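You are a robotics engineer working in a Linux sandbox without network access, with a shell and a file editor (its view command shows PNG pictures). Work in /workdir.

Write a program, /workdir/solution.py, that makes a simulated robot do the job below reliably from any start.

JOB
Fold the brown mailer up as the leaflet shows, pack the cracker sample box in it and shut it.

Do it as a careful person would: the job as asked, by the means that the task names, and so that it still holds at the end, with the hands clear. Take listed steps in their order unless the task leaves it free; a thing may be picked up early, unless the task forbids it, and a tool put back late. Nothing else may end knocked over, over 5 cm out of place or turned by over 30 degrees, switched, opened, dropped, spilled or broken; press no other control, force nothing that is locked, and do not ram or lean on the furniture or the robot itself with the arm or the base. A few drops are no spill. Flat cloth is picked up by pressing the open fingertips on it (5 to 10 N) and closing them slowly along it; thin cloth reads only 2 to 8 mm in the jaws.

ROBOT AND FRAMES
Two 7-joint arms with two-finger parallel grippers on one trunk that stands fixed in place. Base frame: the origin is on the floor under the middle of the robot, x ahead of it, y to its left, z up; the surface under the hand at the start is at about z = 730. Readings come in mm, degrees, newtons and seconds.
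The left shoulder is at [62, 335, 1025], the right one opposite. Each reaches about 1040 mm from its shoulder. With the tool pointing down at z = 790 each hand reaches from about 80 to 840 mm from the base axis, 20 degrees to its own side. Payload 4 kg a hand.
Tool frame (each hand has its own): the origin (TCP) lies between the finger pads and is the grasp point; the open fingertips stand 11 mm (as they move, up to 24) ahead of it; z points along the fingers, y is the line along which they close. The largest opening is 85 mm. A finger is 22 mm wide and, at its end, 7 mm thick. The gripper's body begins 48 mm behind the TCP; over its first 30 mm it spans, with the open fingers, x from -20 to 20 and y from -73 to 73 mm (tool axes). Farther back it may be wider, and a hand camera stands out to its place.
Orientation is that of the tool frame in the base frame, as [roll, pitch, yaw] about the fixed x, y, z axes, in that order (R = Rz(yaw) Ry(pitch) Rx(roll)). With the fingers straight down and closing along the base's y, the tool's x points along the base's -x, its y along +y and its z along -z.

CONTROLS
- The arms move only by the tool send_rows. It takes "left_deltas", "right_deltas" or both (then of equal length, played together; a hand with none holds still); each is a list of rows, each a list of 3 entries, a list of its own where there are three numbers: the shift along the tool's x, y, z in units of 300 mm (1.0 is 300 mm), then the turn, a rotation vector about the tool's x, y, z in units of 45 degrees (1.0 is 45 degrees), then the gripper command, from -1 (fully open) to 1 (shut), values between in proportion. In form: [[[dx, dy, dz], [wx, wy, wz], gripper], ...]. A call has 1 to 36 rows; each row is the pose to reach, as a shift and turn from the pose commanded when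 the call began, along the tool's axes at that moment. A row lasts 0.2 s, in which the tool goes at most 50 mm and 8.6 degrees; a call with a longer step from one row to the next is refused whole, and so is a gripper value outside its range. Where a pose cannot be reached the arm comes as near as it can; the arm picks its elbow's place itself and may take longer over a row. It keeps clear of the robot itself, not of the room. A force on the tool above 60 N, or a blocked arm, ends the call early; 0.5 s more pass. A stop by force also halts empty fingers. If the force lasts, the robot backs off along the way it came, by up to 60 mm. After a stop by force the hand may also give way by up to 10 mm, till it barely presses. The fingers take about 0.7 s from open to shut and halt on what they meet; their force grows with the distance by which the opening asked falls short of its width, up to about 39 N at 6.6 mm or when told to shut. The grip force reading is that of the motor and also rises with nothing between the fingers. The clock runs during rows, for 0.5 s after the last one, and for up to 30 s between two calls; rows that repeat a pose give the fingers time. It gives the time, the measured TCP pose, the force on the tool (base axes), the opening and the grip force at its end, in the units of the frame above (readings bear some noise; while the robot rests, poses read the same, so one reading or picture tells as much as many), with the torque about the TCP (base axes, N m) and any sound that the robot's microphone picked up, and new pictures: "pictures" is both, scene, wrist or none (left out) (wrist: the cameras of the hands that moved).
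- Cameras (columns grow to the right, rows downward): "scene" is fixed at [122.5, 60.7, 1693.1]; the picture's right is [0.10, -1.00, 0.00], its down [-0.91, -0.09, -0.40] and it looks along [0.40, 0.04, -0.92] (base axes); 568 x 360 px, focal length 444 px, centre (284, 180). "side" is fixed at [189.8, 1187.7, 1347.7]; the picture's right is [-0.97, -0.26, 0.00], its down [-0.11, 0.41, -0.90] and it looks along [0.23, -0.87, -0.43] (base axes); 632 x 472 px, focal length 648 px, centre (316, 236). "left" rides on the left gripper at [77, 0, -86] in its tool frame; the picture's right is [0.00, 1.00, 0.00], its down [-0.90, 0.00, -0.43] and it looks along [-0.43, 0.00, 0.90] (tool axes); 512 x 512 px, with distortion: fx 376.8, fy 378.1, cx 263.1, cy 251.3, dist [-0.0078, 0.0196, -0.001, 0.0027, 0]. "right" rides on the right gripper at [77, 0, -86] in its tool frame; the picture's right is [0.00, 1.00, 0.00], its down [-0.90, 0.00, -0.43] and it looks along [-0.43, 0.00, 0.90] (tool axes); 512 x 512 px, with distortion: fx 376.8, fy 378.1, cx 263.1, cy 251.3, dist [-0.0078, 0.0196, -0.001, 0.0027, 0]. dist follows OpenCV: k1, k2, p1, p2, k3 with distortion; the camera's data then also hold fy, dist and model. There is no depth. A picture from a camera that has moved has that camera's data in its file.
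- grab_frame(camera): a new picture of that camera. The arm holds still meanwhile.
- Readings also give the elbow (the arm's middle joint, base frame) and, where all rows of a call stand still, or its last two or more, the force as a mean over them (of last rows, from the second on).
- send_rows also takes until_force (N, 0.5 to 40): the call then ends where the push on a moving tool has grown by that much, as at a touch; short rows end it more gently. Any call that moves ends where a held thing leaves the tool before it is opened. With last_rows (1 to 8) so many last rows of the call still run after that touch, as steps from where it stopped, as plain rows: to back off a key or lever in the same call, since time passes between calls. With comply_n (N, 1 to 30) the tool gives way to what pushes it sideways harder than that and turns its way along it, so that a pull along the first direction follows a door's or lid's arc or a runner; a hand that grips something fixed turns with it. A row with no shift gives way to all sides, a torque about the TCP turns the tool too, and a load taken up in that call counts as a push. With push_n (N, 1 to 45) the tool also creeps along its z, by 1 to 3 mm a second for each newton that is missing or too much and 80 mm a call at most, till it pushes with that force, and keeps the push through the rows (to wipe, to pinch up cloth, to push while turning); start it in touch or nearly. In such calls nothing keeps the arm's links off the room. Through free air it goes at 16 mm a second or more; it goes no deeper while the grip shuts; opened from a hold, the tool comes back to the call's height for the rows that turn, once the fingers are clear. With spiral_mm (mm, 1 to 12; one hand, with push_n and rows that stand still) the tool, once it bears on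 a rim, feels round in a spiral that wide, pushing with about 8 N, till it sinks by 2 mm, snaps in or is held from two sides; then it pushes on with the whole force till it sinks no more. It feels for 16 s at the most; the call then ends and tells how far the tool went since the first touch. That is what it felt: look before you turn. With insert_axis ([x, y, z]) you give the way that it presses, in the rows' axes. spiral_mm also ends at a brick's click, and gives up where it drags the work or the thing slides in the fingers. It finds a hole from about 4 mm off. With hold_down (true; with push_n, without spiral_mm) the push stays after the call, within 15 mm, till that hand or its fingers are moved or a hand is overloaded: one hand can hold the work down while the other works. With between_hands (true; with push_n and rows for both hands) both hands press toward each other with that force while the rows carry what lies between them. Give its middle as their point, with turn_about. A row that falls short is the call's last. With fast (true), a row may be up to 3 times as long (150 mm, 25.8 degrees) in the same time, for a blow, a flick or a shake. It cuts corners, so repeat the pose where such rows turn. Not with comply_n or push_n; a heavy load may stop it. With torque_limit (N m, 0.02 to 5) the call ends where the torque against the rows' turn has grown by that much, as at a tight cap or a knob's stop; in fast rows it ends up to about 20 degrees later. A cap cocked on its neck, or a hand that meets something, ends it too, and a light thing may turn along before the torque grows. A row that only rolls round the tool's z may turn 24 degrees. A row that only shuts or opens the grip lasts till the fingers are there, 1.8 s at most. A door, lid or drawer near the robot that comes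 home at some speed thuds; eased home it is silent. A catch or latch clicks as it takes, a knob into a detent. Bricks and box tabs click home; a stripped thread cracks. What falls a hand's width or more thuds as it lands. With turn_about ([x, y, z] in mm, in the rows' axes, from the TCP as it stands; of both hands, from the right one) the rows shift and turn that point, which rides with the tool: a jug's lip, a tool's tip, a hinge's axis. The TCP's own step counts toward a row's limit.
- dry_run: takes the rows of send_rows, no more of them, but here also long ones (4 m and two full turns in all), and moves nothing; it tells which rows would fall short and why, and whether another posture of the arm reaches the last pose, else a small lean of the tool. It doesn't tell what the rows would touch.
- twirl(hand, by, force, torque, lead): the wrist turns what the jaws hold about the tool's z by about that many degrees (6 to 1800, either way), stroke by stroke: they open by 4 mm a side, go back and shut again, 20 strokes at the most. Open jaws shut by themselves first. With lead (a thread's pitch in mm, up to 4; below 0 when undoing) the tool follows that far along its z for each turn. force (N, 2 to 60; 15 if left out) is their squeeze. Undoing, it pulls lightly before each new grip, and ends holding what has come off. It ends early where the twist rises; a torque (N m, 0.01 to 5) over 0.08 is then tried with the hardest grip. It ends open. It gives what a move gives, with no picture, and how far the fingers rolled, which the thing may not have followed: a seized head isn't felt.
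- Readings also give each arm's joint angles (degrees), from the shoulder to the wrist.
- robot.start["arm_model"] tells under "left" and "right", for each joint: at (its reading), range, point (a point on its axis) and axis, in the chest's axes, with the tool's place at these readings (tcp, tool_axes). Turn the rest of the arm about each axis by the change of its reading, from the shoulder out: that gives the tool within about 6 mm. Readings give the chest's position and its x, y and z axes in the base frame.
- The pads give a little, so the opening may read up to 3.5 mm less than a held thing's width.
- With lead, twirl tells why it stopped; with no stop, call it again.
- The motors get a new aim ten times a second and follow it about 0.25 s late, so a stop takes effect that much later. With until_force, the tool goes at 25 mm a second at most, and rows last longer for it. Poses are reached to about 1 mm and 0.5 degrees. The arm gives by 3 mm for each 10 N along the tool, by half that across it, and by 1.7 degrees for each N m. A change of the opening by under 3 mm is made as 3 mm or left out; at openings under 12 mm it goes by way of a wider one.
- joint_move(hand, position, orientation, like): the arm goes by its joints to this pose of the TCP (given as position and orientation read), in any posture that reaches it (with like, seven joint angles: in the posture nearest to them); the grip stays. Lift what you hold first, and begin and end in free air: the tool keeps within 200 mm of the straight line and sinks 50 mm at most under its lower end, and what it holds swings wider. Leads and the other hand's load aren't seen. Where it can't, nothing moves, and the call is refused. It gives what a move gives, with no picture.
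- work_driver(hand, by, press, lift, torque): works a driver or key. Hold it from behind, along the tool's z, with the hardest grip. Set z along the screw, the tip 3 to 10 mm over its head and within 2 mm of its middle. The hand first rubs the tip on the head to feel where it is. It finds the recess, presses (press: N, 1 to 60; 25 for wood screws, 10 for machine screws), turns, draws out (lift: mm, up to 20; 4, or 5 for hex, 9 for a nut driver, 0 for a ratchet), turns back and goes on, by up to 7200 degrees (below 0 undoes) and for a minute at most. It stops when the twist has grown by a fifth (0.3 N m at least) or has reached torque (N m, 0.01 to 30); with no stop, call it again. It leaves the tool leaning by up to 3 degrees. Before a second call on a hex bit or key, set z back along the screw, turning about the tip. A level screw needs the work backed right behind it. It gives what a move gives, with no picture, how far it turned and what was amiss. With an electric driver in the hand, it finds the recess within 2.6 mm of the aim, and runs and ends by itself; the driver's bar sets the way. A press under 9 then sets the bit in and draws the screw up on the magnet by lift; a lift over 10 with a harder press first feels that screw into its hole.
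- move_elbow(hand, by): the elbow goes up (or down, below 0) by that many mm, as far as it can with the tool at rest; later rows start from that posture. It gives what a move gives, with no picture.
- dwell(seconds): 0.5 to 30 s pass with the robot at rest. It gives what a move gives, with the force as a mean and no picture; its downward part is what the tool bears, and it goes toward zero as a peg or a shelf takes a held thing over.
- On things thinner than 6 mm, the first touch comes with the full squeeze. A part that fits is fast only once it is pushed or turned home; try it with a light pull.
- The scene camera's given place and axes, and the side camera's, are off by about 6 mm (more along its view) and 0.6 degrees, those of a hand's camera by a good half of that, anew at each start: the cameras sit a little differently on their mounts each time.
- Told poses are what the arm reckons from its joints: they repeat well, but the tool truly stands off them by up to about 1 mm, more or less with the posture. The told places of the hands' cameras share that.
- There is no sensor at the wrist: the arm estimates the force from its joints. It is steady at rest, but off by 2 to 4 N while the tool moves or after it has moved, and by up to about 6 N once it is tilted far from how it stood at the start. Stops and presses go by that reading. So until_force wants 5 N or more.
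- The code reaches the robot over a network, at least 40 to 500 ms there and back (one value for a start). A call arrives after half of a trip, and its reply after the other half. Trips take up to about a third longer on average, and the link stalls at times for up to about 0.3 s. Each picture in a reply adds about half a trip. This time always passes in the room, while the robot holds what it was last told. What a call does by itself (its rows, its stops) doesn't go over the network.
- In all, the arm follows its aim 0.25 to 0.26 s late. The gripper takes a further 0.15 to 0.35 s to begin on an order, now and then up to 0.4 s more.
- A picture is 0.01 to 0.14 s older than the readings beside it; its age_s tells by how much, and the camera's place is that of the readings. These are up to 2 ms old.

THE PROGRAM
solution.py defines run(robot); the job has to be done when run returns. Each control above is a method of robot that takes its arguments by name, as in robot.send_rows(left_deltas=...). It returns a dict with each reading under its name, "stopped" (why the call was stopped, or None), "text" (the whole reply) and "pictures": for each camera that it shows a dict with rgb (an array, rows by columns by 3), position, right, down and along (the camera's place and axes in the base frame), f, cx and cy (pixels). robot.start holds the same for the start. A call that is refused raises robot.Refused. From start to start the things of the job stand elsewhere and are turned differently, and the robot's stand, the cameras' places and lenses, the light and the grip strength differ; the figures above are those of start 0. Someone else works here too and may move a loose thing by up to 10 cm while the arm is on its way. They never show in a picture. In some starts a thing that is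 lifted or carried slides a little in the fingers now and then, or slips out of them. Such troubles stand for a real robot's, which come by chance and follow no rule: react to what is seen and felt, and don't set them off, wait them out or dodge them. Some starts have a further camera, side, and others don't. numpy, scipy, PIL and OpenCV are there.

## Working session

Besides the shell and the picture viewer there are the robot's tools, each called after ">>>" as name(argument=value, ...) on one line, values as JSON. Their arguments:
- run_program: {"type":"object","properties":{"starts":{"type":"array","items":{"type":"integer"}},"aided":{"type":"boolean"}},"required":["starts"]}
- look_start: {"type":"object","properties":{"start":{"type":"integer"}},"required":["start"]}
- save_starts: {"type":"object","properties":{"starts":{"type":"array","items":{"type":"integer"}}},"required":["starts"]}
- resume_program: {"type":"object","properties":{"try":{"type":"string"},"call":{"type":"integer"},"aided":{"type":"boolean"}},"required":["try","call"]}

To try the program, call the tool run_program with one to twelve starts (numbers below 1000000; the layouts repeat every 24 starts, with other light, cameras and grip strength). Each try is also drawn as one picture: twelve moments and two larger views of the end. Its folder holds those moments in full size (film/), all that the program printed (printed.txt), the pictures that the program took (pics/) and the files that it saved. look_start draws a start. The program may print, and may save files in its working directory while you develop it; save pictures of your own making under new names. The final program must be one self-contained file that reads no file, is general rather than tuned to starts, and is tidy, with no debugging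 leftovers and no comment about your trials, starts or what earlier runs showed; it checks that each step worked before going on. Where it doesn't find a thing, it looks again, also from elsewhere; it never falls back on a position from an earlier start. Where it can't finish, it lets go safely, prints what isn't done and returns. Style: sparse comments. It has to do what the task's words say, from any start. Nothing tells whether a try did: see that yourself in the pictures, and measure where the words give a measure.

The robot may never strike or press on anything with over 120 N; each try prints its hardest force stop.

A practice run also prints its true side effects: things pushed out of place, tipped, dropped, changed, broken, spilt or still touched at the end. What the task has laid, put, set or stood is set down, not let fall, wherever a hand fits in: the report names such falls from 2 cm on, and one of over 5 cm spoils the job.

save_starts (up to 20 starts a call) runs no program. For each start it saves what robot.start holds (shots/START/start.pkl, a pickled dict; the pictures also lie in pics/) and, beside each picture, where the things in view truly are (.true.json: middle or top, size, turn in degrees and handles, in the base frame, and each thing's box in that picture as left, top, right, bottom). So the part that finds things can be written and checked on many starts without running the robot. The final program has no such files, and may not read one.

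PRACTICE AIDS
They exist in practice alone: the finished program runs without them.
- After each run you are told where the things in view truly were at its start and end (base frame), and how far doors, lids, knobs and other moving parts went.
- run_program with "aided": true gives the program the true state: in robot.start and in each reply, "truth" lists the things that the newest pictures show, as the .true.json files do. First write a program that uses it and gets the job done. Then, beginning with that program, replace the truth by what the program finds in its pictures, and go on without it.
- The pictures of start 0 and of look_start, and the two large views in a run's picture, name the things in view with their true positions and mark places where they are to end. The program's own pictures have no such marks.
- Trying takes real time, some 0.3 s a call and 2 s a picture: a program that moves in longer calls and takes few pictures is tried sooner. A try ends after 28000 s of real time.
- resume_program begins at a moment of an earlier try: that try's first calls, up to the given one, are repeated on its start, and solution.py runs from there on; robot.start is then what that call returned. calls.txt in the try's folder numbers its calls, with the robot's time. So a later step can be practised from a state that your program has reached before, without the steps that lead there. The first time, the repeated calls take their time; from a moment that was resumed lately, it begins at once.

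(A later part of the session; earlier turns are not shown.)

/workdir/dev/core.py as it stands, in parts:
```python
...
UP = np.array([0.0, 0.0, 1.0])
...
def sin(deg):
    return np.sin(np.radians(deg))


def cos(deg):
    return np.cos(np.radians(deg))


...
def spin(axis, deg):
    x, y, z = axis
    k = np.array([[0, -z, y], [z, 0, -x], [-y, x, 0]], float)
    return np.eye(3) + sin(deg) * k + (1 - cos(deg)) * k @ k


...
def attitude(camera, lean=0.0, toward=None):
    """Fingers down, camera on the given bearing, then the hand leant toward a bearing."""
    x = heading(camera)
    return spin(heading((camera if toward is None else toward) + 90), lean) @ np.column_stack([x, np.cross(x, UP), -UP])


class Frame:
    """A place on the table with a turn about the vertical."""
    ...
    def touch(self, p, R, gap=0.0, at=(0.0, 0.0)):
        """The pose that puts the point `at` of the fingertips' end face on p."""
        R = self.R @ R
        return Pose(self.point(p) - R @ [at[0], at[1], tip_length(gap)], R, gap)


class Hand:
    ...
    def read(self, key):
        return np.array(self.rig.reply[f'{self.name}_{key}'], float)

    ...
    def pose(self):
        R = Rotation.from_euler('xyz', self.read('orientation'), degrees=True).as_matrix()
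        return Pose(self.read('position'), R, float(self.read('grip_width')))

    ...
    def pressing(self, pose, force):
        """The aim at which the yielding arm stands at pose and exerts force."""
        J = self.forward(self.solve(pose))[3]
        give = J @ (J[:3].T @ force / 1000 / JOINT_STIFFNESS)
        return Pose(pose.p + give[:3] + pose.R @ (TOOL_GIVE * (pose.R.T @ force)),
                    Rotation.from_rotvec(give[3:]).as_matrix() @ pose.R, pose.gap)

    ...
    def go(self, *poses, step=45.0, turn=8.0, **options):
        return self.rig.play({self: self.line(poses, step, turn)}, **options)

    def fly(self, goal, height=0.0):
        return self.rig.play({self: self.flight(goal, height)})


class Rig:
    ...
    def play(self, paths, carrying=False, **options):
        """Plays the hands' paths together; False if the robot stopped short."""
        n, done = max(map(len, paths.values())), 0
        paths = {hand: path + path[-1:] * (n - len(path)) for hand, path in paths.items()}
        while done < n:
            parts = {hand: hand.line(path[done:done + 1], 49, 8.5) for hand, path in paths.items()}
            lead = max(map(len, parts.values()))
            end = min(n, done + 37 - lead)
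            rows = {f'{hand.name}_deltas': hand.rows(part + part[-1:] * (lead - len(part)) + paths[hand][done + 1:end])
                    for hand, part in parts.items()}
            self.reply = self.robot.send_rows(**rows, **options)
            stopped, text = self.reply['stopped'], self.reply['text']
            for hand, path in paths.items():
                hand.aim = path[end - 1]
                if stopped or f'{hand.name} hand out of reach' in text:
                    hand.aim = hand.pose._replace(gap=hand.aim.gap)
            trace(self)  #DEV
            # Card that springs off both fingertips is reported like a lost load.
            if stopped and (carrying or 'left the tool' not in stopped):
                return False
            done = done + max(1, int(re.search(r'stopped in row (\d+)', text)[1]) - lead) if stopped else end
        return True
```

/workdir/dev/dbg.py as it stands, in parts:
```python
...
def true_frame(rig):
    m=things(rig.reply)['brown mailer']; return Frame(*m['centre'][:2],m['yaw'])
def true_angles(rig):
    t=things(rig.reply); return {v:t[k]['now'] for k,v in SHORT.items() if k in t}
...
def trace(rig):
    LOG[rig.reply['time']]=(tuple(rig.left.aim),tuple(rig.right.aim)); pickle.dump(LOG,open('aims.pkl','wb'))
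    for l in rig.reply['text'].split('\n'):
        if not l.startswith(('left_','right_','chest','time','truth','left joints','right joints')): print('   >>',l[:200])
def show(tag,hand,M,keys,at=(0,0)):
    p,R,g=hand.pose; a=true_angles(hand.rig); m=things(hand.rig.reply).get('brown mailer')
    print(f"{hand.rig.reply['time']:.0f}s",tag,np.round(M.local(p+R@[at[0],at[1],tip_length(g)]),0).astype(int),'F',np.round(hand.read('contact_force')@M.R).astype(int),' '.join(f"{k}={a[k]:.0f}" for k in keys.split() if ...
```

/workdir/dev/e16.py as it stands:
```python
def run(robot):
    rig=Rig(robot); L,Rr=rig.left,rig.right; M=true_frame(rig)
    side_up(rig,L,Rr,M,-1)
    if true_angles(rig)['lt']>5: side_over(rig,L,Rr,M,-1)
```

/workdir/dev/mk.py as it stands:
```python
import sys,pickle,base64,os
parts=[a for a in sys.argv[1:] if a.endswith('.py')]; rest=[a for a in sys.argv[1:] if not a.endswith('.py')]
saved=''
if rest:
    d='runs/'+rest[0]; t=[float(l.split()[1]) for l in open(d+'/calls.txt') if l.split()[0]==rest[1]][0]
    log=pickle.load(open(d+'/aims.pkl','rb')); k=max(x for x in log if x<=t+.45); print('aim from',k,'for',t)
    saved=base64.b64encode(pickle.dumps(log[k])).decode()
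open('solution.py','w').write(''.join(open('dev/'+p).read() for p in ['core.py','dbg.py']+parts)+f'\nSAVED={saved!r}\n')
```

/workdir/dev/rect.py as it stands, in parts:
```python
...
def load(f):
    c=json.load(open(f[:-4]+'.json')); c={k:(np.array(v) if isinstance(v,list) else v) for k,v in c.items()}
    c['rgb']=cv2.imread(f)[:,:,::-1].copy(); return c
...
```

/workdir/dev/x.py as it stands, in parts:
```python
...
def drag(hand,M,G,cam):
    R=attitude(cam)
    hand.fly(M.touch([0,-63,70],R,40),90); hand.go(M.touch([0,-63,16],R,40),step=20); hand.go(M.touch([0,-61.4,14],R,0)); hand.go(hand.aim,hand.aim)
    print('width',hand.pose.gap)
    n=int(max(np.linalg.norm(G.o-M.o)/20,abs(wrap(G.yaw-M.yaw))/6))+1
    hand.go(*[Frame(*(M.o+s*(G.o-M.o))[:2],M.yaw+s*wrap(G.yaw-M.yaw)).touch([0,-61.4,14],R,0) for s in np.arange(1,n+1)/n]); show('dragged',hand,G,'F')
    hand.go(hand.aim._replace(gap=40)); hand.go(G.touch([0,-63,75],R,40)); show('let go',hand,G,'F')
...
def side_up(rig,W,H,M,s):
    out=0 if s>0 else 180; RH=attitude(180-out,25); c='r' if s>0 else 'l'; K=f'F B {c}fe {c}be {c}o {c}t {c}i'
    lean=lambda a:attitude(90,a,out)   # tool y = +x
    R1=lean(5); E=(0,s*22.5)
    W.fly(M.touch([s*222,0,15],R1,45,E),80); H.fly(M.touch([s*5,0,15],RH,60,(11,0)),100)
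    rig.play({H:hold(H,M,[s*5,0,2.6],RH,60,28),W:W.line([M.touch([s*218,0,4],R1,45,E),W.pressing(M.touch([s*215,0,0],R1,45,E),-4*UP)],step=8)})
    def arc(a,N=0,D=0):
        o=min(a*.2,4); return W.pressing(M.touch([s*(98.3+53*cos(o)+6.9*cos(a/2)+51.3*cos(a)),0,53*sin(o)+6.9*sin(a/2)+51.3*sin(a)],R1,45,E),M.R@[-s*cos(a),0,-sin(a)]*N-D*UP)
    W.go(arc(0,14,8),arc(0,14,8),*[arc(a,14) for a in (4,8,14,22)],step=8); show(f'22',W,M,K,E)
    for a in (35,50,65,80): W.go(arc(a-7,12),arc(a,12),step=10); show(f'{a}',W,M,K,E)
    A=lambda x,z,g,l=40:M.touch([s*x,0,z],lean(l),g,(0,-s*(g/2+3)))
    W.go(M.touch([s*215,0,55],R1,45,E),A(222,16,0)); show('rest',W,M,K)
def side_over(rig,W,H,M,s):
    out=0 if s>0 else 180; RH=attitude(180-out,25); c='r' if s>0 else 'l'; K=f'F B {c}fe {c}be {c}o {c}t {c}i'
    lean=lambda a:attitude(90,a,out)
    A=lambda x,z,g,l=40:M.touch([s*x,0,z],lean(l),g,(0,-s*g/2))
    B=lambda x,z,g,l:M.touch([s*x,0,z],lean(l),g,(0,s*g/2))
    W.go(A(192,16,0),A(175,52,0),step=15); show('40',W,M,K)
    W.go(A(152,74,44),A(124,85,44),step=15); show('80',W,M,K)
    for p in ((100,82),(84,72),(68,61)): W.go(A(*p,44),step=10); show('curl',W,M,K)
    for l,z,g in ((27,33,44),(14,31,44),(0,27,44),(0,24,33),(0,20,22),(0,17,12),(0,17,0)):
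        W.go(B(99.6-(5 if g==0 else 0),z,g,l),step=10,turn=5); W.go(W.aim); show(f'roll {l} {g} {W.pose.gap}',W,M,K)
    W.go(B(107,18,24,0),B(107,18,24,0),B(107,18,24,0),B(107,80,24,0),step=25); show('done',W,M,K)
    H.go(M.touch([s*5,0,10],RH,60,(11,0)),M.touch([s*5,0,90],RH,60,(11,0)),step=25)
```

```bash
cd /workdir; tail -1 runs/035_start2/calls.txt; python3 - <<'E'
s=open('dev/x.py').read()
s=s.replace("""    for a in (35,50,65,80): W.go(arc(a-7,12),arc(a,12),step=10); show(f'{a}',W,M,K,E)""","""    W.go(*[arc(a,10) for a in (30,40,50,60,70,80,80,80)],step=12); show('80',W,M,K,E)""")
a=s.index("    W.go(A(192,16,0)"); b=s.index("    W.go(B(107,18,24,0)")
s=s[:a]+'''    W.go(A(192,16,0),A(178,52,0),A(152,74,0),A(130,80,0),step=15); show('40',W,M,K)
    for p in ((112,65),(98,65),(86,65),(74,62),(66,59)): W.go(A(*p,44),step=10); show(f'curl {p}',W,M,K)
    for l,z,g in ((27,33,44),(14,34,40),(0,34,33),(0,26,24),(0,16,16),(0,10,12),(0,10,8)):
        W.go(B(99.6-(.6 if g==8 else 0),z,g,l),step=10,turn=5); show(f'roll {l} {g} {W.pose.gap}',W,M,K)
        if l==14: rig.reply=rig.robot.dwell(seconds=4)
    W.go(W.aim); show(f'end {W.pose.gap}',W,M,K)
'''+s[b:].replace('107,18','107,10')
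open('dev/x.py','w').write(s)
open('dev/e16.py','w').write('''def run(robot):
    rig=Rig(robot); L,Rr=rig.left,rig.right; M=true_frame(rig)
    for h in (L,Rr): h.go(h.pose._replace(p=h.pose.p+120*UP))
    G=Frame(490,205,-75); L.fly(G.touch([-300,0,200],attitude(180,25),0),200); M=true_frame(rig); drag(Rr,M,G,0); M=true_frame(rig)
    side_up(rig,Rr,L,M,1)
    if true_angles(rig)['rt']>5: side_over(rig,Rr,L,true_frame(rig),1)
''')
E
python3 dev/mk.py x.py e16.py 035_start2 149
```

```text
149 325.4 s send_rows
aim from 325.4 for 325.4
```

>>> resume_program(try="035_start2", call=149, aided=true)

```text
start 2: the program ran to its end; ended at 361 s after 16 calls; force stops 0; side effects: mailer is still touched; mailer front is still touched; mailer back is still touched; picture: runs/036_start2/film.png
truly, at the start (base frame, mm): brown mailer middle [551.0, 104.0, 731.0], turned -44.0 degrees; cracker sample box middle [546.0, -108.0, 744.0], turned -24.0 degrees; brown mailer inside top [553.0, 106.0, 733.0], turned -44.0 degrees; brown mailer left lid wing middle [597.0, 304.0, 731.0], turned to 0.0 degrees (shut 90.0, open 0.0); brown mailer left back ear middle [524.0, 251.0, 731.0], turned to 0.0 degrees (shut 90.0, open 0.0); brown mailer lid middle [672.0, 229.0, 731.0], turned to -0.0 degrees (shut 90.0, open 0.0); brown mailer left outer wall middle [461.0, 191.0, 731.0], turned to 0.0 degrees (shut 90.0, open 0.0); brown mailer left wall top middle [440.0, 212.0, 731.0], turned to 0.0 degrees (shut 90.0, open 0.0); brown mailer back wall middle [612.0, 167.0, 731.0], turned to -0.0 degrees (shut 90.0, open 0.0); brown mailer left inner wall middle [419.0, 232.0, 731.0], turned to 0.0 degrees (shut 90.0, open 0.0); brown mailer tuck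 flap middle [730.0, 288.0, 731.0], turned to -0.0 degrees (shut 90.0, open 0.0); brown mailer right front ear middle [578.0, -44.0, 731.0], turned to -0.0 degrees (shut 90.0, open 0.0); brown mailer left front ear middle [403.0, 127.0, 731.0], turned to -0.0 degrees (shut 90.0, open 0.0); brown mailer right lid wing middle [750.0, 156.0, 731.0], turned to 0.0 degrees (shut 90.0, open 0.0); brown mailer front wall middle [489.0, 41.0, 731.0], turned to 0.0 degrees (shut 90.0, open 0.0); brown mailer right inner wall middle [683.0, -25.0, 731.0], turned to 0.0 degrees (shut 90.0, open 0.0)
truly, at the end (base frame, mm): brown mailer middle [496.0, 208.0, 731.0], turned -75.0 degrees; cracker sample box middle [546.0, -108.0, 744.0], turned -24.0 degrees; brown mailer inside top [500.0, 209.0, 733.0], turned -75.0 degrees; brown mailer front wall middle [435.0, 192.0, 758.0], turned to 86.6 degrees (shut 90.0, open 0.0); brown mailer back wall middle [557.0, 225.0, 758.0], turned to 86.0 degrees (shut 90.0, open 0.0); brown mailer right inner wall middle [544.0, 31.0, 732.0], turned to -0.0 degrees (shut 90.0, open 0.0); brown mailer right wall top middle [537.0, 59.0, 732.0], turned to -0.0 degrees (shut 90.0, open 0.0); brown mailer left inner wall middle [472.0, 297.0, 760.0], turned to 99.9 degrees (shut 90.0, open 0.0); brown mailer right front ear middle [487.0, 104.0, 758.0], turned to 82.8 degrees (shut 90.0, open 0.0); brown mailer right back ear middle [558.0, 120.0, 759.0], turned to 75.0 degrees (shut 90.0, open 0.0); brown mailer left outer wall middle [470.0, 303.0, 758.0], turned to 89.5 degrees (shut 90.0, open 0.0); brown mailer left wall top middle [471.0, 300.0, 785.0], turned to 79.2 degrees (shut 90.0, open 0.0); brown mailer left back ear middle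 [506.0, 310.0, 759.0], turned to 89.5 degrees (shut 90.0, open 0.0); brown mailer left front ear middle [436.0, 291.0, 758.0], turned to 89.5 degrees (shut 90.0, open 0.0); brown mailer right outer wall middle [529.0, 88.0, 732.0], turned to 0.2 degrees (shut 90.0, open 0.0); brown mailer lid middle [593.0, 235.0, 832.0], turned to -32.9 degrees (shut 90.0, open 0.0)
truly, parts that move: brown mailer left lid wing turns from 90 (shut) to 0 (open) degrees: 0 at the start, 0 to 0 on the way, 0 at the end; brown mailer left back ear turns from 90 (shut) to 0 (open) degrees: 0 at the start, 0 to 90.1 on the way, 89.5 at the end; brown mailer lid turns from 90 (shut) to 0 (open) degrees: -0 at the start, -32.9 to -0 on the way, -32.9 at the end; brown mailer left outer wall turns from 90 (shut) to 0 (open) degrees: 0 at the start, 0 to 90.5 on the way, 89.5 at the end; brown mailer left wall top turns from 90 (shut) to 0 (open) degrees: 0 at the start, 0 to 80.9 on the way, 79.2 at the end; brown mailer back wall turns from 90 (shut) to 0 (open) degrees: -0 at the start, -0 to 87.8 on the way, 86 at the end; brown mailer left inner wall turns from 90 (shut) to 0 (open) degrees: 0 at the start, 0 to 121 on the way, 99.9 at the end; brown mailer tuck flap turns from 90 (shut) to 0 (open) degrees: -0 at the start, -1 to -0 on the way, -1 at the end
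width 2.8
340s dragged [ -2 -54  33] F [2 0 1] F=89 [-2  7  2] -75.0 0
344s let go [ -1 -57  93] F [ 0 -2 -2] F=89 [-2  7  1] -75.0 0
355s 22 [194   5  38] F [ 0 -1 -2] F=87 B=86 rfe=83 rbe=75 ro=0 rt=-0 ri=-0 [1 0 1] -75.0 0
358s 80 [164   4  68] F [ 1  0 -2] F=87 B=86 rfe=83 rbe=75 ro=0 rt=-0 ri=-0 [1 0 1] -75.0 0
361s rest [222   7  31] F [ 2 -1 -2] F=87 B=86 rfe=83 rbe=75 ro=0 rt=-0 ri=-0 [1 0 1] -75.0 0
```

```bash
cd /workdir; python3 - <<'E'
s=open('dev/core.py').read()
a=s.index("            for hand, path in paths.items():\n                hand.aim = path[end - 1]"); b=s.index("        return True")
s=s[:a]+'''            if stopped:
                paths = {hand: paths.get(hand, [hand.aim] * n) for hand in (self.left, self.right)}
            for hand, path in paths.items():
                hand.aim = path[end - 1]
                if stopped or f'{hand.name} hand out of reach' in text:
                    hand.aim = hand.pose._replace(gap=hand.aim.gap)
            trace(self)  #DEV
            # Card that springs off both fingertips is reported like a lost load.
            if stopped and (carrying or 'left the tool' not in stopped):
                return False
            done = min(done + max(1, int(re.search(r'stopped in row (\\d+)', text)[1]) - lead), n - 1) if stopped else end
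'''+s[b:]
open('dev/core.py','w').write(s)
E
python3 dev/mk.py x.py e16.py
```

```text
(no output)
```

>>> resume_program(try="035_start2", call=149, aided=true)

```text
start 2: the program ran to its end; ended at 390 s after 34 calls; force stops 0; side effects: none; picture: runs/037_start2/film.png
truly, at the start (base frame, mm): brown mailer middle [551.0, 104.0, 731.0], turned -44.0 degrees; cracker sample box middle [546.0, -108.0, 744.0], turned -24.0 degrees; brown mailer inside top [553.0, 106.0, 733.0], turned -44.0 degrees; brown mailer left lid wing middle [597.0, 304.0, 731.0], turned to 0.0 degrees (shut 90.0, open 0.0); brown mailer left back ear middle [524.0, 251.0, 731.0], turned to 0.0 degrees (shut 90.0, open 0.0); brown mailer lid middle [672.0, 229.0, 731.0], turned to -0.0 degrees (shut 90.0, open 0.0); brown mailer left outer wall middle [461.0, 191.0, 731.0], turned to 0.0 degrees (shut 90.0, open 0.0); brown mailer left wall top middle [440.0, 212.0, 731.0], turned to 0.0 degrees (shut 90.0, open 0.0); brown mailer back wall middle [612.0, 167.0, 731.0], turned to -0.0 degrees (shut 90.0, open 0.0); brown mailer left inner wall middle [419.0, 232.0, 731.0], turned to 0.0 degrees (shut 90.0, open 0.0); brown mailer tuck flap middle [730.0, 288.0, 731.0], turned to -0.0 degrees (shut 90.0, open 0.0); brown mailer right front ear middle [578.0, -44.0, 731.0], turned to -0.0 degrees (shut 90.0, open 0.0); brown mailer left front ear middle [403.0, 127.0, 731.0], turned to -0.0 degrees (shut 90.0, open 0.0); brown mailer right lid wing middle [750.0, 156.0, 731.0], turned to 0.0 degrees (shut 90.0, open 0.0); brown mailer front wall middle [489.0, 41.0, 731.0], turned to 0.0 degrees (shut 90.0, open 0.0); brown mailer right inner wall middle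 [683.0, -25.0, 731.0], turned to 0.0 degrees (shut 90.0, open 0.0)
truly, at the end (base frame, mm): brown mailer middle [492.0, 208.0, 731.0], turned -76.0 degrees; cracker sample box middle [546.0, -108.0, 744.0], turned -24.0 degrees; brown mailer inside top [496.0, 209.0, 733.0], turned -76.0 degrees; brown mailer right front ear middle [482.0, 104.0, 758.0], turned to 83.3 degrees (shut 90.0, open 0.0); brown mailer right back ear middle [552.0, 118.0, 758.0], turned to 75.4 degrees (shut 90.0, open 0.0); brown mailer lid middle [587.0, 232.0, 833.0], turned to -32.5 degrees (shut 90.0, open 0.0); brown mailer right lid wing middle [615.0, 129.0, 835.0], turned to 0.0 degrees (shut 90.0, open 0.0); brown mailer front wall middle [431.0, 192.0, 758.0], turned to 87.7 degrees (shut 90.0, open 0.0); brown mailer back wall middle [553.0, 223.0, 758.0], turned to 87.2 degrees (shut 90.0, open 0.0); brown mailer right outer wall middle [523.0, 86.0, 732.0], turned to 0.0 degrees (shut 90.0, open 0.0); brown mailer left wall top middle [468.0, 300.0, 785.0], turned to 79.3 degrees (shut 90.0, open 0.0); brown mailer right wall top middle [530.0, 58.0, 732.0], turned to 7.3 degrees (shut 90.0, open 0.0); brown mailer left inner wall middle [469.0, 296.0, 760.0], turned to 99.8 degrees (shut 90.0, open 0.0); brown mailer right inner wall middle [537.0, 30.0, 737.0], turned to 3.1 degrees (shut 90.0, open 0.0); brown mailer left outer wall middle [467.0, 303.0, 758.0], turned to 89.6 degrees (shut 90.0, open 0.0); brown mailer left lid wing middle [562.0, 335.0, 835.0], turned to 0.0 degrees (shut 90.0, open 0.0)
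truly, parts that move: brown mailer left lid wing turns from 90 (shut) to 0 (open) degrees: 0 at the start, 0 to 0 on the way, 0 at the end; brown mailer left back ear turns from 90 (shut) to 0 (open) degrees: 0 at the start, 0 to 0 on the way, 0 at the end; brown mailer lid turns from 90 (shut) to 0 (open) degrees: -0 at the start, -32.7 to -0 on the way, -32.5 at the end; brown mailer left outer wall turns from 90 (shut) to 0 (open) degrees: 0 at the start, 0 to 89.6 on the way, 89.6 at the end; brown mailer left wall top turns from 90 (shut) to 0 (open) degrees: 0 at the start, 0 to 79.4 on the way, 79.3 at the end; brown mailer back wall turns from 90 (shut) to 0 (open) degrees: -0 at the start, -0 to 87.9 on the way, 87.2 at the end; brown mailer left inner wall turns from 90 (shut) to 0 (open) degrees: 0 at the start, 0 to 99.8 on the way, 99.8 at the end; brown mailer tuck flap turns from 90 (shut) to 0 (open) degrees: -0 at the start, -1 to -0 on the way, -1 at the end
width 2.8
341s dragged [  1 -61  14] F [ 0 -1  0] F=90 [1 0 2] -75.0 0
344s let go [  1 -63  75] F [ 1 -2 -2] F=90 [1 0 1] -75.0 0
354s 22 [203  -2  21] F [ 8  0 -1] F=88 B=85 rfe=83 rbe=75 ro=3 rt=10 ri=9 [-3  2  1] -75.0 0
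357s 80 [165  -2  51] F [ 1 -2 -1] F=88 B=85 rfe=83 rbe=75 ro=0 rt=8 ri=3 [-3  2  1] -75.0 0
359s rest [225   0  15] F [ 0  0 -4] F=88 B=85 rfe=83 rbe=75 ro=0 rt=8 ri=3 [-3  2  1] -75.0 0
362s 40 [130   0  80] F [ 2  1 -3] F=88 B=85 rfe=83 rbe=75 ro=-0 rt=7 ri=3 [0 0 1] -75.0 0
364s curl (112, 65) [129   0  50] F [ 0  0 -2] F=88 B=85 rfe=83 rbe=75 ro=-0 rt=7 ri=3 [0 0 1] -75.0 0
365s curl (98, 65) [115   0  50] F [ 1  0 -3] F=88 B=85 rfe=83 rbe=75 ro=-0 rt=7 ri=3 [0 0 1] -75.0 0
366s curl (86, 65) [103   0  51] F [ 3 -1 -4] F=88 B=85 rfe=83 rbe=75 ro=-0 rt=7 ri=3 [0 0 1] -75.0 0
367s curl (74, 62) [91  0 48] F [ 4  1 -2] F=88 B=85 rfe=83 rbe=78 ro=-0 rt=7 ri=3 [0 0 1] -75.0 0
368s curl (66, 59) [83  0 44] F [ 1  1 -1] F=88 B=85 rfe=86 rbe=86 ro=-0 rt=7 ri=3 [0 0 1] -75.0 0
370s roll 27 44 44.0 [80  0 43] F [ 2  0 -1] F=88 B=85 rfe=87 rbe=87 ro=0 rt=7 ri=3 [0 0 1] -75.0 0
371s roll 14 40 40.0 [81  0 39] F [ 0 -1 -3] F=88 B=85 rfe=86 rbe=86 ro=0 rt=7 ri=3 [0 0 1] -75.0 0
377s roll 0 33 33.2 [84  0 35] F [ 3 -2  0] F=88 B=85 rfe=86 rbe=87 ro=0 rt=7 ri=3 [0 0 1] -75.0 0
379s roll 0 24 24.0 [88  0 26] F [ 0  0 -2] F=88 B=85 rfe=88 rbe=88 ro=0 rt=7 ri=3 [0 0 1] -75.0 0
380s roll 0 16 16.0 [92  0 15] F [ 0 -1 -1] F=88 B=85 rfe=87 rbe=87 ro=0 rt=7 ri=3 [0 0 1] -75.0 0
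382s roll 0 12 12.0 [94 -1 10] F [ 0 -1 -1] F=88 B=85 rfe=87 rbe=87 ro=0 rt=7 ri=3 [0 0 1] -75.0 0
384s roll 0 8 8.4 [95  0 10] F [ 0  0 -1] F=88 B=85 rfe=88 rbe=88 ro=0 rt=7 ri=3 [0 0 1] -75.0 0
384s end 8.4 [96  0 10] F [ 0  0 -1] F=88 B=85 rfe=88 rbe=88 ro=0 rt=7 ri=3 [0 0 1] -75.0 0
387s done [96  0 80] F [ 1  0 -2] F=88 B=85 rfe=83 rbe=75 ro=0 rt=7 ri=3 [0 0 1] -75.0 0
   >> stopped in row 3 (left hand): the held thing left the tool; the commanded pose is now the measured one
```

```bash
cd /workdir; grep -E " 34[2-6]\.. s" runs/037_start2/calls.txt; python3 - <<'E'
s=open('dev/x.py').read()
a=s.index("    def arc(a,N=0,D=0):\n        o=min"); b=s.index("    A=lambda x,z,g,l=40:M.touch([s*x,0,z],lean(l),g,(0,-s*(g/2+3)))")
s=s[:a]+'''    def arc(a,N=0,D=0): return W.pressing(M.touch([s*(151.3+58.2*cos(a)),0,58.2*sin(a)],R1,45,E),M.R@[-s*cos(a),0,-sin(a)]*N-D*UP)
    W.go(arc(0,18,8),arc(0,18,8),*[arc(a,20) for a in (4,8,14,22)],step=8); show(f'22',W,M,K,E)
    for a in (35,50,70): W.go(arc(a-7,20),arc(a,20),step=12); show(a,W,M,K,E)
'''+s[b:]
s=s.replace("[s*5,0,2.6],RH,60,28","[s*5,0,2.6],RH,60,35")
open('dev/x.py','w').write(s)
open('dev/e16.py','w').write('''def run(robot):
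    rig=Rig(robot); L,Rr=rig.left,rig.right; M=true_frame(rig)
    side_up(rig,Rr,L,M,1)
    if true_angles(rig)['rt']>15: side_over(rig,Rr,L,true_frame(rig),1)
''')
E
python3 dev/mk.py x.py e16.py
```

```text
158 342.5 s send_rows
159 343.7 s send_rows
```

>>> resume_program(try="037_start2", call=159, aided=true)

```text
start 2: the program ran to its end; ended at 363 s after 8 calls; force stops 0; side effects: mailer is still touched; mailer front is still touched; mailer back is still touched; picture: runs/038_start2/film.png
truly, at the start (base frame, mm): brown mailer middle [551.0, 104.0, 731.0], turned -44.0 degrees; cracker sample box middle [546.0, -108.0, 744.0], turned -24.0 degrees; brown mailer inside top [553.0, 106.0, 733.0], turned -44.0 degrees; brown mailer left lid wing middle [597.0, 304.0, 731.0], turned to 0.0 degrees (shut 90.0, open 0.0); brown mailer left back ear middle [524.0, 251.0, 731.0], turned to 0.0 degrees (shut 90.0, open 0.0); brown mailer lid middle [672.0, 229.0, 731.0], turned to -0.0 degrees (shut 90.0, open 0.0); brown mailer left outer wall middle [461.0, 191.0, 731.0], turned to 0.0 degrees (shut 90.0, open 0.0); brown mailer left wall top middle [440.0, 212.0, 731.0], turned to 0.0 degrees (shut 90.0, open 0.0); brown mailer back wall middle [612.0, 167.0, 731.0], turned to -0.0 degrees (shut 90.0, open 0.0); brown mailer left inner wall middle [419.0, 232.0, 731.0], turned to 0.0 degrees (shut 90.0, open 0.0); brown mailer tuck flap middle [730.0, 288.0, 731.0], turned to -0.0 degrees (shut 90.0, open 0.0); brown mailer right front ear middle [578.0, -44.0, 731.0], turned to -0.0 degrees (shut 90.0, open 0.0); brown mailer left front ear middle [403.0, 127.0, 731.0], turned to -0.0 degrees (shut 90.0, open 0.0);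 brown mailer right lid wing middle [750.0, 156.0, 731.0], turned to 0.0 degrees (shut 90.0, open 0.0); brown mailer front wall middle [489.0, 41.0, 731.0], turned to 0.0 degrees (shut 90.0, open 0.0); brown mailer right inner wall middle [683.0, -25.0, 731.0], turned to 0.0 degrees (shut 90.0, open 0.0)
truly, at the end (base frame, mm): brown mailer middle [489.0, 208.0, 731.0], turned -75.0 degrees; cracker sample box middle [546.0, -108.0, 744.0], turned -24.0 degrees; brown mailer inside top [493.0, 209.0, 733.0], turned -75.0 degrees; brown mailer back wall middle [550.0, 224.0, 758.0], turned to 85.8 degrees (shut 90.0, open 0.0); brown mailer front wall middle [428.0, 192.0, 758.0], turned to 86.9 degrees (shut 90.0, open 0.0); brown mailer right inner wall middle [535.0, 33.0, 745.0], turned to 29.6 degrees (shut 90.0, open 0.0); brown mailer right wall top middle [528.0, 58.0, 732.0], turned to 0.5 degrees (shut 90.0, open 0.0); brown mailer right front ear middle [479.0, 104.0, 758.0], turned to 82.8 degrees (shut 90.0, open 0.0); brown mailer left inner wall middle [465.0, 296.0, 760.0], turned to 99.9 degrees (shut 90.0, open 0.0); brown mailer right back ear middle [551.0, 119.0, 759.0], turned to 75.0 degrees (shut 90.0, open 0.0); brown mailer left outer wall middle [464.0, 303.0, 758.0], turned to 89.5 degrees (shut 90.0, open 0.0); brown mailer left wall top middle [464.0, 300.0, 785.0], turned to 79.2 degrees (shut 90.0, open 0.0); brown mailer left front ear middle [430.0, 291.0, 758.0], turned to 89.5 degrees (shut 90.0, open 0.0); brown mailer right outer wall middle [521.0, 87.0, 731.0], turned to -0.0 degrees (shut 90.0, open 0.0); brown mailer lid middle [586.0, 234.0, 833.0], turned to -32.2 degrees (shut 90.0, open 0.0); brown mailer right lid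 wing middle [615.0, 131.0, 834.0], turned to 0.0 degrees (shut 90.0, open 0.0)
truly, parts that move: brown mailer left lid wing turns from 90 (shut) to 0 (open) degrees: 0 at the start, 0 to 0 on the way, 0 at the end; brown mailer left back ear turns from 90 (shut) to 0 (open) degrees: 0 at the start, 0 to 0 on the way, 0 at the end; brown mailer lid turns from 90 (shut) to 0 (open) degrees: -0 at the start, -32.7 to -0 on the way, -32.2 at the end; brown mailer left outer wall turns from 90 (shut) to 0 (open) degrees: 0 at the start, 0 to 89.6 on the way, 89.5 at the end; brown mailer left wall top turns from 90 (shut) to 0 (open) degrees: 0 at the start, 0 to 79.4 on the way, 79.2 at the end; brown mailer back wall turns from 90 (shut) to 0 (open) degrees: -0 at the start, -0 to 87.9 on the way, 85.8 at the end; brown mailer left inner wall turns from 90 (shut) to 0 (open) degrees: 0 at the start, 0 to 99.9 on the way, 99.9 at the end; brown mailer tuck flap turns from 90 (shut) to 0 (open) degrees: -0 at the start, -1 to -0 on the way, -1 at the end
356s 22 [200  -2  19] F [13  1  0] F=87 B=86 rfe=83 rbe=75 ro=-0 rt=11 ri=12 [-4  0  1] -75.0 0
357s 35 [195  -2  29] F [12  1  2] F=87 B=86 rfe=83 rbe=75 ro=-0 rt=15 ri=20 [-4  0  1] -75.0 0
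358s 50 [186  -2  40] F [10  1  5] F=87 B=86 rfe=83 rbe=75 ro=-0 rt=12 ri=39 [-4  0  1] -75.0 0
360s 70 [167  -5  44] F [ 2 -3 -1] F=87 B=86 rfe=83 rbe=75 ro=8 rt=10 ri=58 [-4  0  1] -75.0 0
362s rest [223   0  17] F [ 1 -1 -2] F=87 B=86 rfe=83 rbe=75 ro=-0 rt=0 ri=30 [-4  0  1] -75.0 0
```

```bash
cd /workdir; python3 - <<'E'
s=open('dev/x.py').read()
a=s.index("    W.go(arc(0,18,8),arc(0,18,8)"); b=s.index("    A=lambda x,z,g,l=40:M.touch([s*x,0,z],lean(l),g,(0,-s*(g/2+3)))")
s=s[:a]+'''    W.go(arc(0,16,8),arc(0,16,8),*[arc(a,16) for a in (4,8,14,22,28,28,28)],step=8); show(f'28',W,M,K,E)
    W.go(arc(8,4),M.touch([s*218,0,4],R1,45,E),M.touch([s*215,0,2],lean(15),45,E),step=10); show('down',W,M,K,E)
    up=lambda a,l:M.touch([s*(146+58.2*cos(a)-8*sin(l)),0,58.2*sin(a)-8*cos(l)],lean(l),45,E)
    W.go(up(10,15),up(20,22),up(30,30),step=8); show(30,W,M,K,E)
    W.go(*[up(a,30) for a in (42,54,66,78,78,78)],step=12); show(78,W,M,K,E)
'''+s[b:]
s=s.replace("W.go(M.touch([s*215,0,55],R1,45,E),A(222,16,0))","W.go(M.touch([s*222,0,35],lean(35),45,E),A(222,16,0))")
open('dev/x.py','w').write(s)
E
python3 dev/mk.py x.py e16.py
```

```text
(no output)
```

>>> resume_program(try="037_start2", call=159, aided=true)

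```text
start 2: the program ran to its end; ended at 365 s after 8 calls; force stops 0; side effects: mailer is still touched; mailer front is still touched; mailer back is still touched; picture: runs/039_start2/film.png
truly, at the start (base frame, mm): brown mailer middle [551.0, 104.0, 731.0], turned -44.0 degrees; cracker sample box middle [546.0, -108.0, 744.0], turned -24.0 degrees; brown mailer inside top [553.0, 106.0, 733.0], turned -44.0 degrees; brown mailer left lid wing middle [597.0, 304.0, 731.0], turned to 0.0 degrees (shut 90.0, open 0.0); brown mailer left back ear middle [524.0, 251.0, 731.0], turned to 0.0 degrees (shut 90.0, open 0.0); brown mailer lid middle [672.0, 229.0, 731.0], turned to -0.0 degrees (shut 90.0, open 0.0); brown mailer left outer wall middle [461.0, 191.0, 731.0], turned to 0.0 degrees (shut 90.0, open 0.0); brown mailer left wall top middle [440.0, 212.0, 731.0], turned to 0.0 degrees (shut 90.0, open 0.0); brown mailer back wall middle [612.0, 167.0, 731.0], turned to -0.0 degrees (shut 90.0, open 0.0); brown mailer left inner wall middle [419.0, 232.0, 731.0], turned to 0.0 degrees (shut 90.0, open 0.0); brown mailer tuck flap middle [730.0, 288.0, 731.0], turned to -0.0 degrees (shut 90.0, open 0.0); brown mailer right front ear middle [578.0, -44.0, 731.0], turned to -0.0 degrees (shut 90.0, open 0.0); brown mailer left front ear middle [403.0, 127.0, 731.0], turned to -0.0 degrees (shut 90.0, open 0.0); brown mailer right lid wing middle [750.0, 156.0, 731.0], turned to 0.0 degrees (shut 90.0, open 0.0); brown mailer front wall middle [489.0, 41.0, 731.0], turned to 0.0 degrees (shut 90.0, open 0.0); brown mailer right inner wall middle [683.0, -25.0, 731.0], turned to 0.0 degrees (shut 90.0, open 0.0)
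truly, at the end (base frame, mm): brown mailer middle [489.0, 207.0, 731.0], turned -75.0 degrees; cracker sample box middle [546.0, -108.0, 744.0], turned -24.0 degrees; brown mailer inside top [493.0, 208.0, 733.0], turned -75.0 degrees; brown mailer back wall middle [551.0, 223.0, 758.0], turned to 85.6 degrees (shut 90.0, open 0.0); brown mailer right inner wall middle [536.0, 32.0, 746.0], turned to 30.5 degrees (shut 90.0, open 0.0); brown mailer front wall middle [428.0, 190.0, 758.0], turned to 87.1 degrees (shut 90.0, open 0.0); brown mailer right wall top middle [529.0, 57.0, 732.0], turned to 1.5 degrees (shut 90.0, open 0.0); brown mailer left inner wall middle [466.0, 295.0, 760.0], turned to 99.9 degrees (shut 90.0, open 0.0); brown mailer right front ear middle [480.0, 102.0, 758.0], turned to 82.8 degrees (shut 90.0, open 0.0); brown mailer right back ear middle [551.0, 118.0, 759.0], turned to 75.0 degrees (shut 90.0, open 0.0); brown mailer left outer wall middle [464.0, 302.0, 758.0], turned to 89.5 degrees (shut 90.0, open 0.0); brown mailer left wall top middle [465.0, 299.0, 785.0], turned to 79.2 degrees (shut 90.0, open 0.0); brown mailer right outer wall middle [521.0, 86.0, 732.0], turned to 0.0 degrees (shut 90.0, open 0.0); brown mailer lid middle [587.0, 233.0, 832.0], turned to -32.4 degrees (shut 90.0, open 0.0); brown mailer right lid wing middle [616.0, 130.0, 834.0], turned to 0.0 degrees (shut 90.0, open 0.0); brown mailer left lid wing middle [561.0, 336.0, 834.0], turned to 0.0 degrees (shut 90.0, open 0.0)
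truly, parts that move: brown mailer left lid wing turns from 90 (shut) to 0 (open) degrees: 0 at the start, 0 to 0 on the way, 0 at the end; brown mailer left back ear turns from 90 (shut) to 0 (open) degrees: 0 at the start, 0 to 0 on the way, 0 at the end; brown mailer lid turns from 90 (shut) to 0 (open) degrees: -0 at the start, -32.7 to -0 on the way, -32.4 at the end; brown mailer left outer wall turns from 90 (shut) to 0 (open) degrees: 0 at the start, 0 to 89.6 on the way, 89.5 at the end; brown mailer left wall top turns from 90 (shut) to 0 (open) degrees: 0 at the start, 0 to 79.4 on the way, 79.2 at the end; brown mailer back wall turns from 90 (shut) to 0 (open) degrees: -0 at the start, -0 to 87.9 on the way, 85.6 at the end; brown mailer left inner wall turns from 90 (shut) to 0 (open) degrees: 0 at the start, 0 to 99.9 on the way, 99.9 at the end; brown mailer tuck flap turns from 90 (shut) to 0 (open) degrees: -0 at the start, -1 to -0 on the way, -1 at the end
356s 28 [200  -3  23] F [11  0  1] F=87 B=86 rfe=83 rbe=75 ro=-0 rt=14 ri=14 [-2  0  1] -75.0 0
358s down [214  -1   3] F [ 0  0 -1] F=87 B=86 rfe=83 rbe=75 ro=1 rt=1 ri=1 [-2  0  1] -75.0 0
360s 30 [201  -1  22] F [12 -4  0] F=87 B=86 rfe=83 rbe=75 ro=-0 rt=12 ri=12 [-2  0  1] -75.0 0
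363s 78 [155  -1  50] F [ 4 -1 -4] F=87 B=86 rfe=83 rbe=75 ro=12 rt=14 ri=64 [-3  0  1] -75.0 0
364s rest [224  -1  14] F [ 1  0 -2] F=87 B=86 rfe=83 rbe=75 ro=0 rt=2 ri=30 [-3  0  1] -75.0 0
```

```bash
cd /workdir; tail -1 runs/039_start2/calls.txt; python3 - <<'E'
s=open('dev/x.py').read()
a=s.index("def side_over")
s=s[:a]+'''def side_over(rig,W,H,M,s):
    out=0 if s>0 else 180; RH=attitude(180-out,25); c='r' if s>0 else 'l'; K=f'F B {c}fe {c}be {c}o {c}t {c}i'
    lean=lambda l,f:spin([0,s,0],l)@attitude(90,f,-90)
    A=lambda x,z,g,f=0:M.touch([s*x,25,z],lean(40,f),g,(-11,-s*g/2))
    B=lambda x,z,g,l,f:M.touch([s*x,25,z],lean(l,f),g,(-11,s*g/2))
    W.go(A(222,16,0),A(192,16,0),A(178,52,0),A(152,74,0),A(130,80,0),step=15); show('40',W,M,K)
    W.go(A(112,65,44),A(98,65,44,5),A(86,65,44,10),step=10); show(f'curl',W,M,K)
    W.go(A(74,62,44,15),A(66,59,44,20),step=10); show(f'curl',W,M,K)
    for z,g,l,f in ((33,44,27,35),(34,40,14,45),(34,33,0,52),(26,24,0,52),(18,15,0,52),(17,10.5,0,52)):
        W.go(B(100,z,g,l,f),step=10,turn=5); show(f'roll {l} {g} {W.pose.gap}',W,M,K,(-11,0))
    for f in (10,20,30,40):
        W.go(W.pressing(B(100,11,10.5,0,52),-f*UP),step=4); show(f'press {f} {W.pose.gap}',W,M,K,(-11,0))
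    W.go(W.aim._replace(gap=14)); show(f'ease {W.pose.gap}',W,M,K,(-11,0))
    W.go(B(110,18,30,0,52),B(110,18,30,0,52),B(110,18,30,0,52),B(110,80,30,0,52),step=25); show('done',W,M,K)
    H.go(M.touch([s*5,0,10],RH,60,(11,0)),M.touch([s*5,0,90],RH,60,(11,0)),step=25)
'''
open('dev/x.py','w').write(s)
open('dev/e16.py','w').write('''def run(robot):
    rig=Rig(robot); L,Rr=rig.left,rig.right; M=true_frame(rig)
    side_over(rig,Rr,L,true_frame(rig),1)
''')
E
python3 dev/mk.py x.py e16.py 039_start2 167
```

```text
167 364.5 s send_rows
aim from 364.5 for 364.5
```

>>> resume_program(try="039_start2", call=167, aided=true)

```text
start 2: the program ran to its end; ended at 395 s after 17 calls; force stops 0; side effects: none; picture: runs/040_start2/film.png
truly, at the start (base frame, mm): brown mailer middle [551.0, 104.0, 731.0], turned -44.0 degrees; cracker sample box middle [546.0, -108.0, 744.0], turned -24.0 degrees; brown mailer inside top [553.0, 106.0, 733.0], turned -44.0 degrees; brown mailer left lid wing middle [597.0, 304.0, 731.0], turned to 0.0 degrees (shut 90.0, open 0.0); brown mailer left back ear middle [524.0, 251.0, 731.0], turned to 0.0 degrees (shut 90.0, open 0.0); brown mailer lid middle [672.0, 229.0, 731.0], turned to -0.0 degrees (shut 90.0, open 0.0); brown mailer left outer wall middle [461.0, 191.0, 731.0], turned to 0.0 degrees (shut 90.0, open 0.0); brown mailer left wall top middle [440.0, 212.0, 731.0], turned to 0.0 degrees (shut 90.0, open 0.0); brown mailer back wall middle [612.0, 167.0, 731.0], turned to -0.0 degrees (shut 90.0, open 0.0); brown mailer left inner wall middle [419.0, 232.0, 731.0], turned to 0.0 degrees (shut 90.0, open 0.0); brown mailer tuck flap middle [730.0, 288.0, 731.0], turned to -0.0 degrees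 (shut 90.0, open 0.0); brown mailer right front ear middle [578.0, -44.0, 731.0], turned to -0.0 degrees (shut 90.0, open 0.0); brown mailer left front ear middle [403.0, 127.0, 731.0], turned to -0.0 degrees (shut 90.0, open 0.0); brown mailer right lid wing middle [750.0, 156.0, 731.0], turned to 0.0 degrees (shut 90.0, open 0.0); brown mailer front wall middle [489.0, 41.0, 731.0], turned to 0.0 degrees (shut 90.0, open 0.0); brown mailer right inner wall middle [683.0, -25.0, 731.0], turned to 0.0 degrees (shut 90.0, open 0.0)
truly, at the end (base frame, mm): brown mailer middle [489.0, 208.0, 731.0], turned -75.0 degrees; cracker sample box middle [546.0, -108.0, 744.0], turned -24.0 degrees; brown mailer inside top [492.0, 209.0, 733.0], turned -75.0 degrees; brown mailer right inner wall middle [517.0, 104.0, 787.0], turned to 76.6 degrees (shut 90.0, open 0.0); brown mailer right wall top middle [523.0, 80.0, 776.0], turned to 36.1 degrees (shut 90.0, open 0.0); brown mailer right back ear middle [549.0, 123.0, 758.0], turned to 84.1 degrees (shut 90.0, open 0.0); brown mailer right outer wall middle [519.0, 97.0, 752.0], turned to 50.1 degrees (shut 90.0, open 0.0); brown mailer right lid wing middle [614.0, 132.0, 835.0], turned to 0.0 degrees (shut 90.0, open 0.0); brown mailer right front ear middle [480.0, 105.0, 758.0], turned to 84.7 degrees (shut 90.0, open 0.0); brown mailer lid middle [585.0, 234.0, 833.0], turned to -32.4 degrees (shut 90.0, open 0.0); brown mailer back wall middle [549.0, 225.0, 758.0], turned to 86.7 degrees (shut 90.0, open 0.0); brown mailer front wall middle [428.0, 192.0, 758.0], turned to 87.3 degrees (shut 90.0, open 0.0); brown mailer left wall top middle [464.0, 300.0, 785.0], turned to 79.2 degrees (shut 90.0, open 0.0);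 brown mailer left inner wall middle [465.0, 296.0, 760.0], turned to 99.9 degrees (shut 90.0, open 0.0); brown mailer left outer wall middle [463.0, 303.0, 758.0], turned to 89.6 degrees (shut 90.0, open 0.0); brown mailer left lid wing middle [558.0, 337.0, 835.0], turned to 0.0 degrees (shut 90.0, open 0.0)
truly, parts that move: brown mailer left lid wing turns from 90 (shut) to 0 (open) degrees: 0 at the start, 0 to 0 on the way, 0 at the end; brown mailer left back ear turns from 90 (shut) to 0 (open) degrees: 0 at the start, 0 to 0 on the way, 0 at the end; brown mailer lid turns from 90 (shut) to 0 (open) degrees: -0 at the start, -32.7 to -0 on the way, -32.4 at the end; brown mailer left outer wall turns from 90 (shut) to 0 (open) degrees: 0 at the start, 0 to 89.6 on the way, 89.6 at the end; brown mailer left wall top turns from 90 (shut) to 0 (open) degrees: 0 at the start, 0 to 79.4 on the way, 79.2 at the end; brown mailer back wall turns from 90 (shut) to 0 (open) degrees: -0 at the start, -0 to 87.9 on the way, 86.7 at the end; brown mailer left inner wall turns from 90 (shut) to 0 (open) degrees: 0 at the start, 0 to 99.9 on the way, 99.9 at the end; brown mailer tuck flap turns from 90 (shut) to 0 (open) degrees: -0 at the start, -1 to -0 on the way, -1 at the end
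368s 40 [130  35  81] F [ 3 -1 -2] F=87 B=85 rfe=83 rbe=80 ro=38 rt=13 ri=64 [0 0 1] -75.0 0
370s curl [105  35  52] F [ 4  0 -2] F=87 B=86 rfe=86 rbe=85 ro=60 rt=11 ri=94 [-1  0  1] -75.0 0
372s curl [86 35 49] F [3 0 1] F=87 B=86 rfe=89 rbe=89 ro=88 rt=8 ri=86 [-1  0  1] -75.0 0
373s roll 27 44 44.0 [80 24 44] F [ 3 -1  0] F=87 B=86 rfe=90 rbe=90 ro=89 rt=10 ri=91 [-1  0  1] -75.0 0
375s roll 14 40 40.0 [80 24 41] F [2 1 0] F=87 B=86 rfe=90 rbe=90 ro=90 rt=10 ri=102 [-1  0  1] -75.0 0
377s roll 0 33 33.2 [83 25 34] F [ 3 -2  3] F=87 B=86 rfe=90 rbe=90 ro=90 rt=10 ri=120 [-1  0  1] -75.0 0
378s roll 0 24 24.4 [88 24 26] F [ 3 -1  0] F=87 B=86 rfe=90 rbe=90 ro=90 rt=10 ri=138 [-1  0  1] -75.0 0
380s roll 0 15 19.6 [90 25 24] F [ 2 -3  6] F=87 B=86 rfe=90 rbe=90 ro=90 rt=21 ri=136 [-1  0  1] -75.0 0
382s roll 0 10.5 14.4 [92 25 23] F [ 4 -3  7] F=87 B=86 rfe=90 rbe=90 ro=90 rt=39 ri=129 [-1  0  1] -75.0 0
384s press 10 12.4 [94 25 13] F [ 3  0 11] F=87 B=86 rfe=90 rbe=90 ro=90 rt=52 ri=123 [-1  0  1] -75.0 0
385s press 20 11.6 [94 24 11] F [ 2  2 20] F=87 B=86 rfe=90 rbe=90 ro=90 rt=54 ri=122 [-1  0  1] -75.0 0
386s press 30 12.0 [94 23  9] F [ 3  1 28] F=87 B=86 rfe=90 rbe=90 ro=90 rt=70 ri=107 [-1  0  1] -75.0 0
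388s press 40 12.0 [94 23  8] F [ 3  2 37] F=87 B=86 rfe=90 rbe=90 ro=90 rt=70 ri=106 [-1  0  1] -75.0 0
390s ease 14.4 [93 22 10] F [ 0 -2  0] F=87 B=86 rfe=90 rbe=90 ro=90 rt=58 ri=115 [-1  0  1] -75.0 0
392s done [94 31 89] F [ 2 -3 -2] F=87 B=86 rfe=85 rbe=84 ro=52 rt=36 ri=77 [-1  0  1] -75.0 0
   >> stopped in row 3 (left hand): the held thing left the tool; the commanded pose is now the measured one
```

```bash
cd /workdir; grep -E " 38[0-3]\.. s" runs/040_start2/calls.txt; cat > dev/e17.py <<'E'
def run(robot):
    rig=Rig(robot); H,W=rig.left,rig.right; M=true_frame(rig); s=1
    out=0 if s>0 else 180; RH=attitude(180-out,25); c='r' if s>0 else 'l'; K=f'F B {c}fe {c}be {c}o {c}t {c}i'
    lean=lambda l,f:spin([0,s,0],l)@attitude(90,f,-90)
    C=lambda z,g:M.touch([s*95,25,z],lean(0,52),g,(-11,0))
    W.go(C(17,8),C(17,8),C(17,8));  show(f'shut {W.pose.gap}',W,M,K,(-11,0))
    for f in (10,20,25,30,35,40,45):
        W.go(W.pressing(C(11,8),-f*UP),step=4); show(f'press {f} {W.pose.gap}',W,M,K,(-11,0))
    W.go(C(14,8)); W.go(C(14,30)); W.go(C(80,30),step=25); show('done',W,M,K)
    H.go(M.touch([s*5,0,10],RH,60,(11,0)),M.touch([s*5,0,90],RH,60,(11,0)),step=25)
E
python3 dev/mk.py x.py e17.py 040_start2 176
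```

```text
176 381.7 s send_rows
aim from 381.7 for 381.7
```

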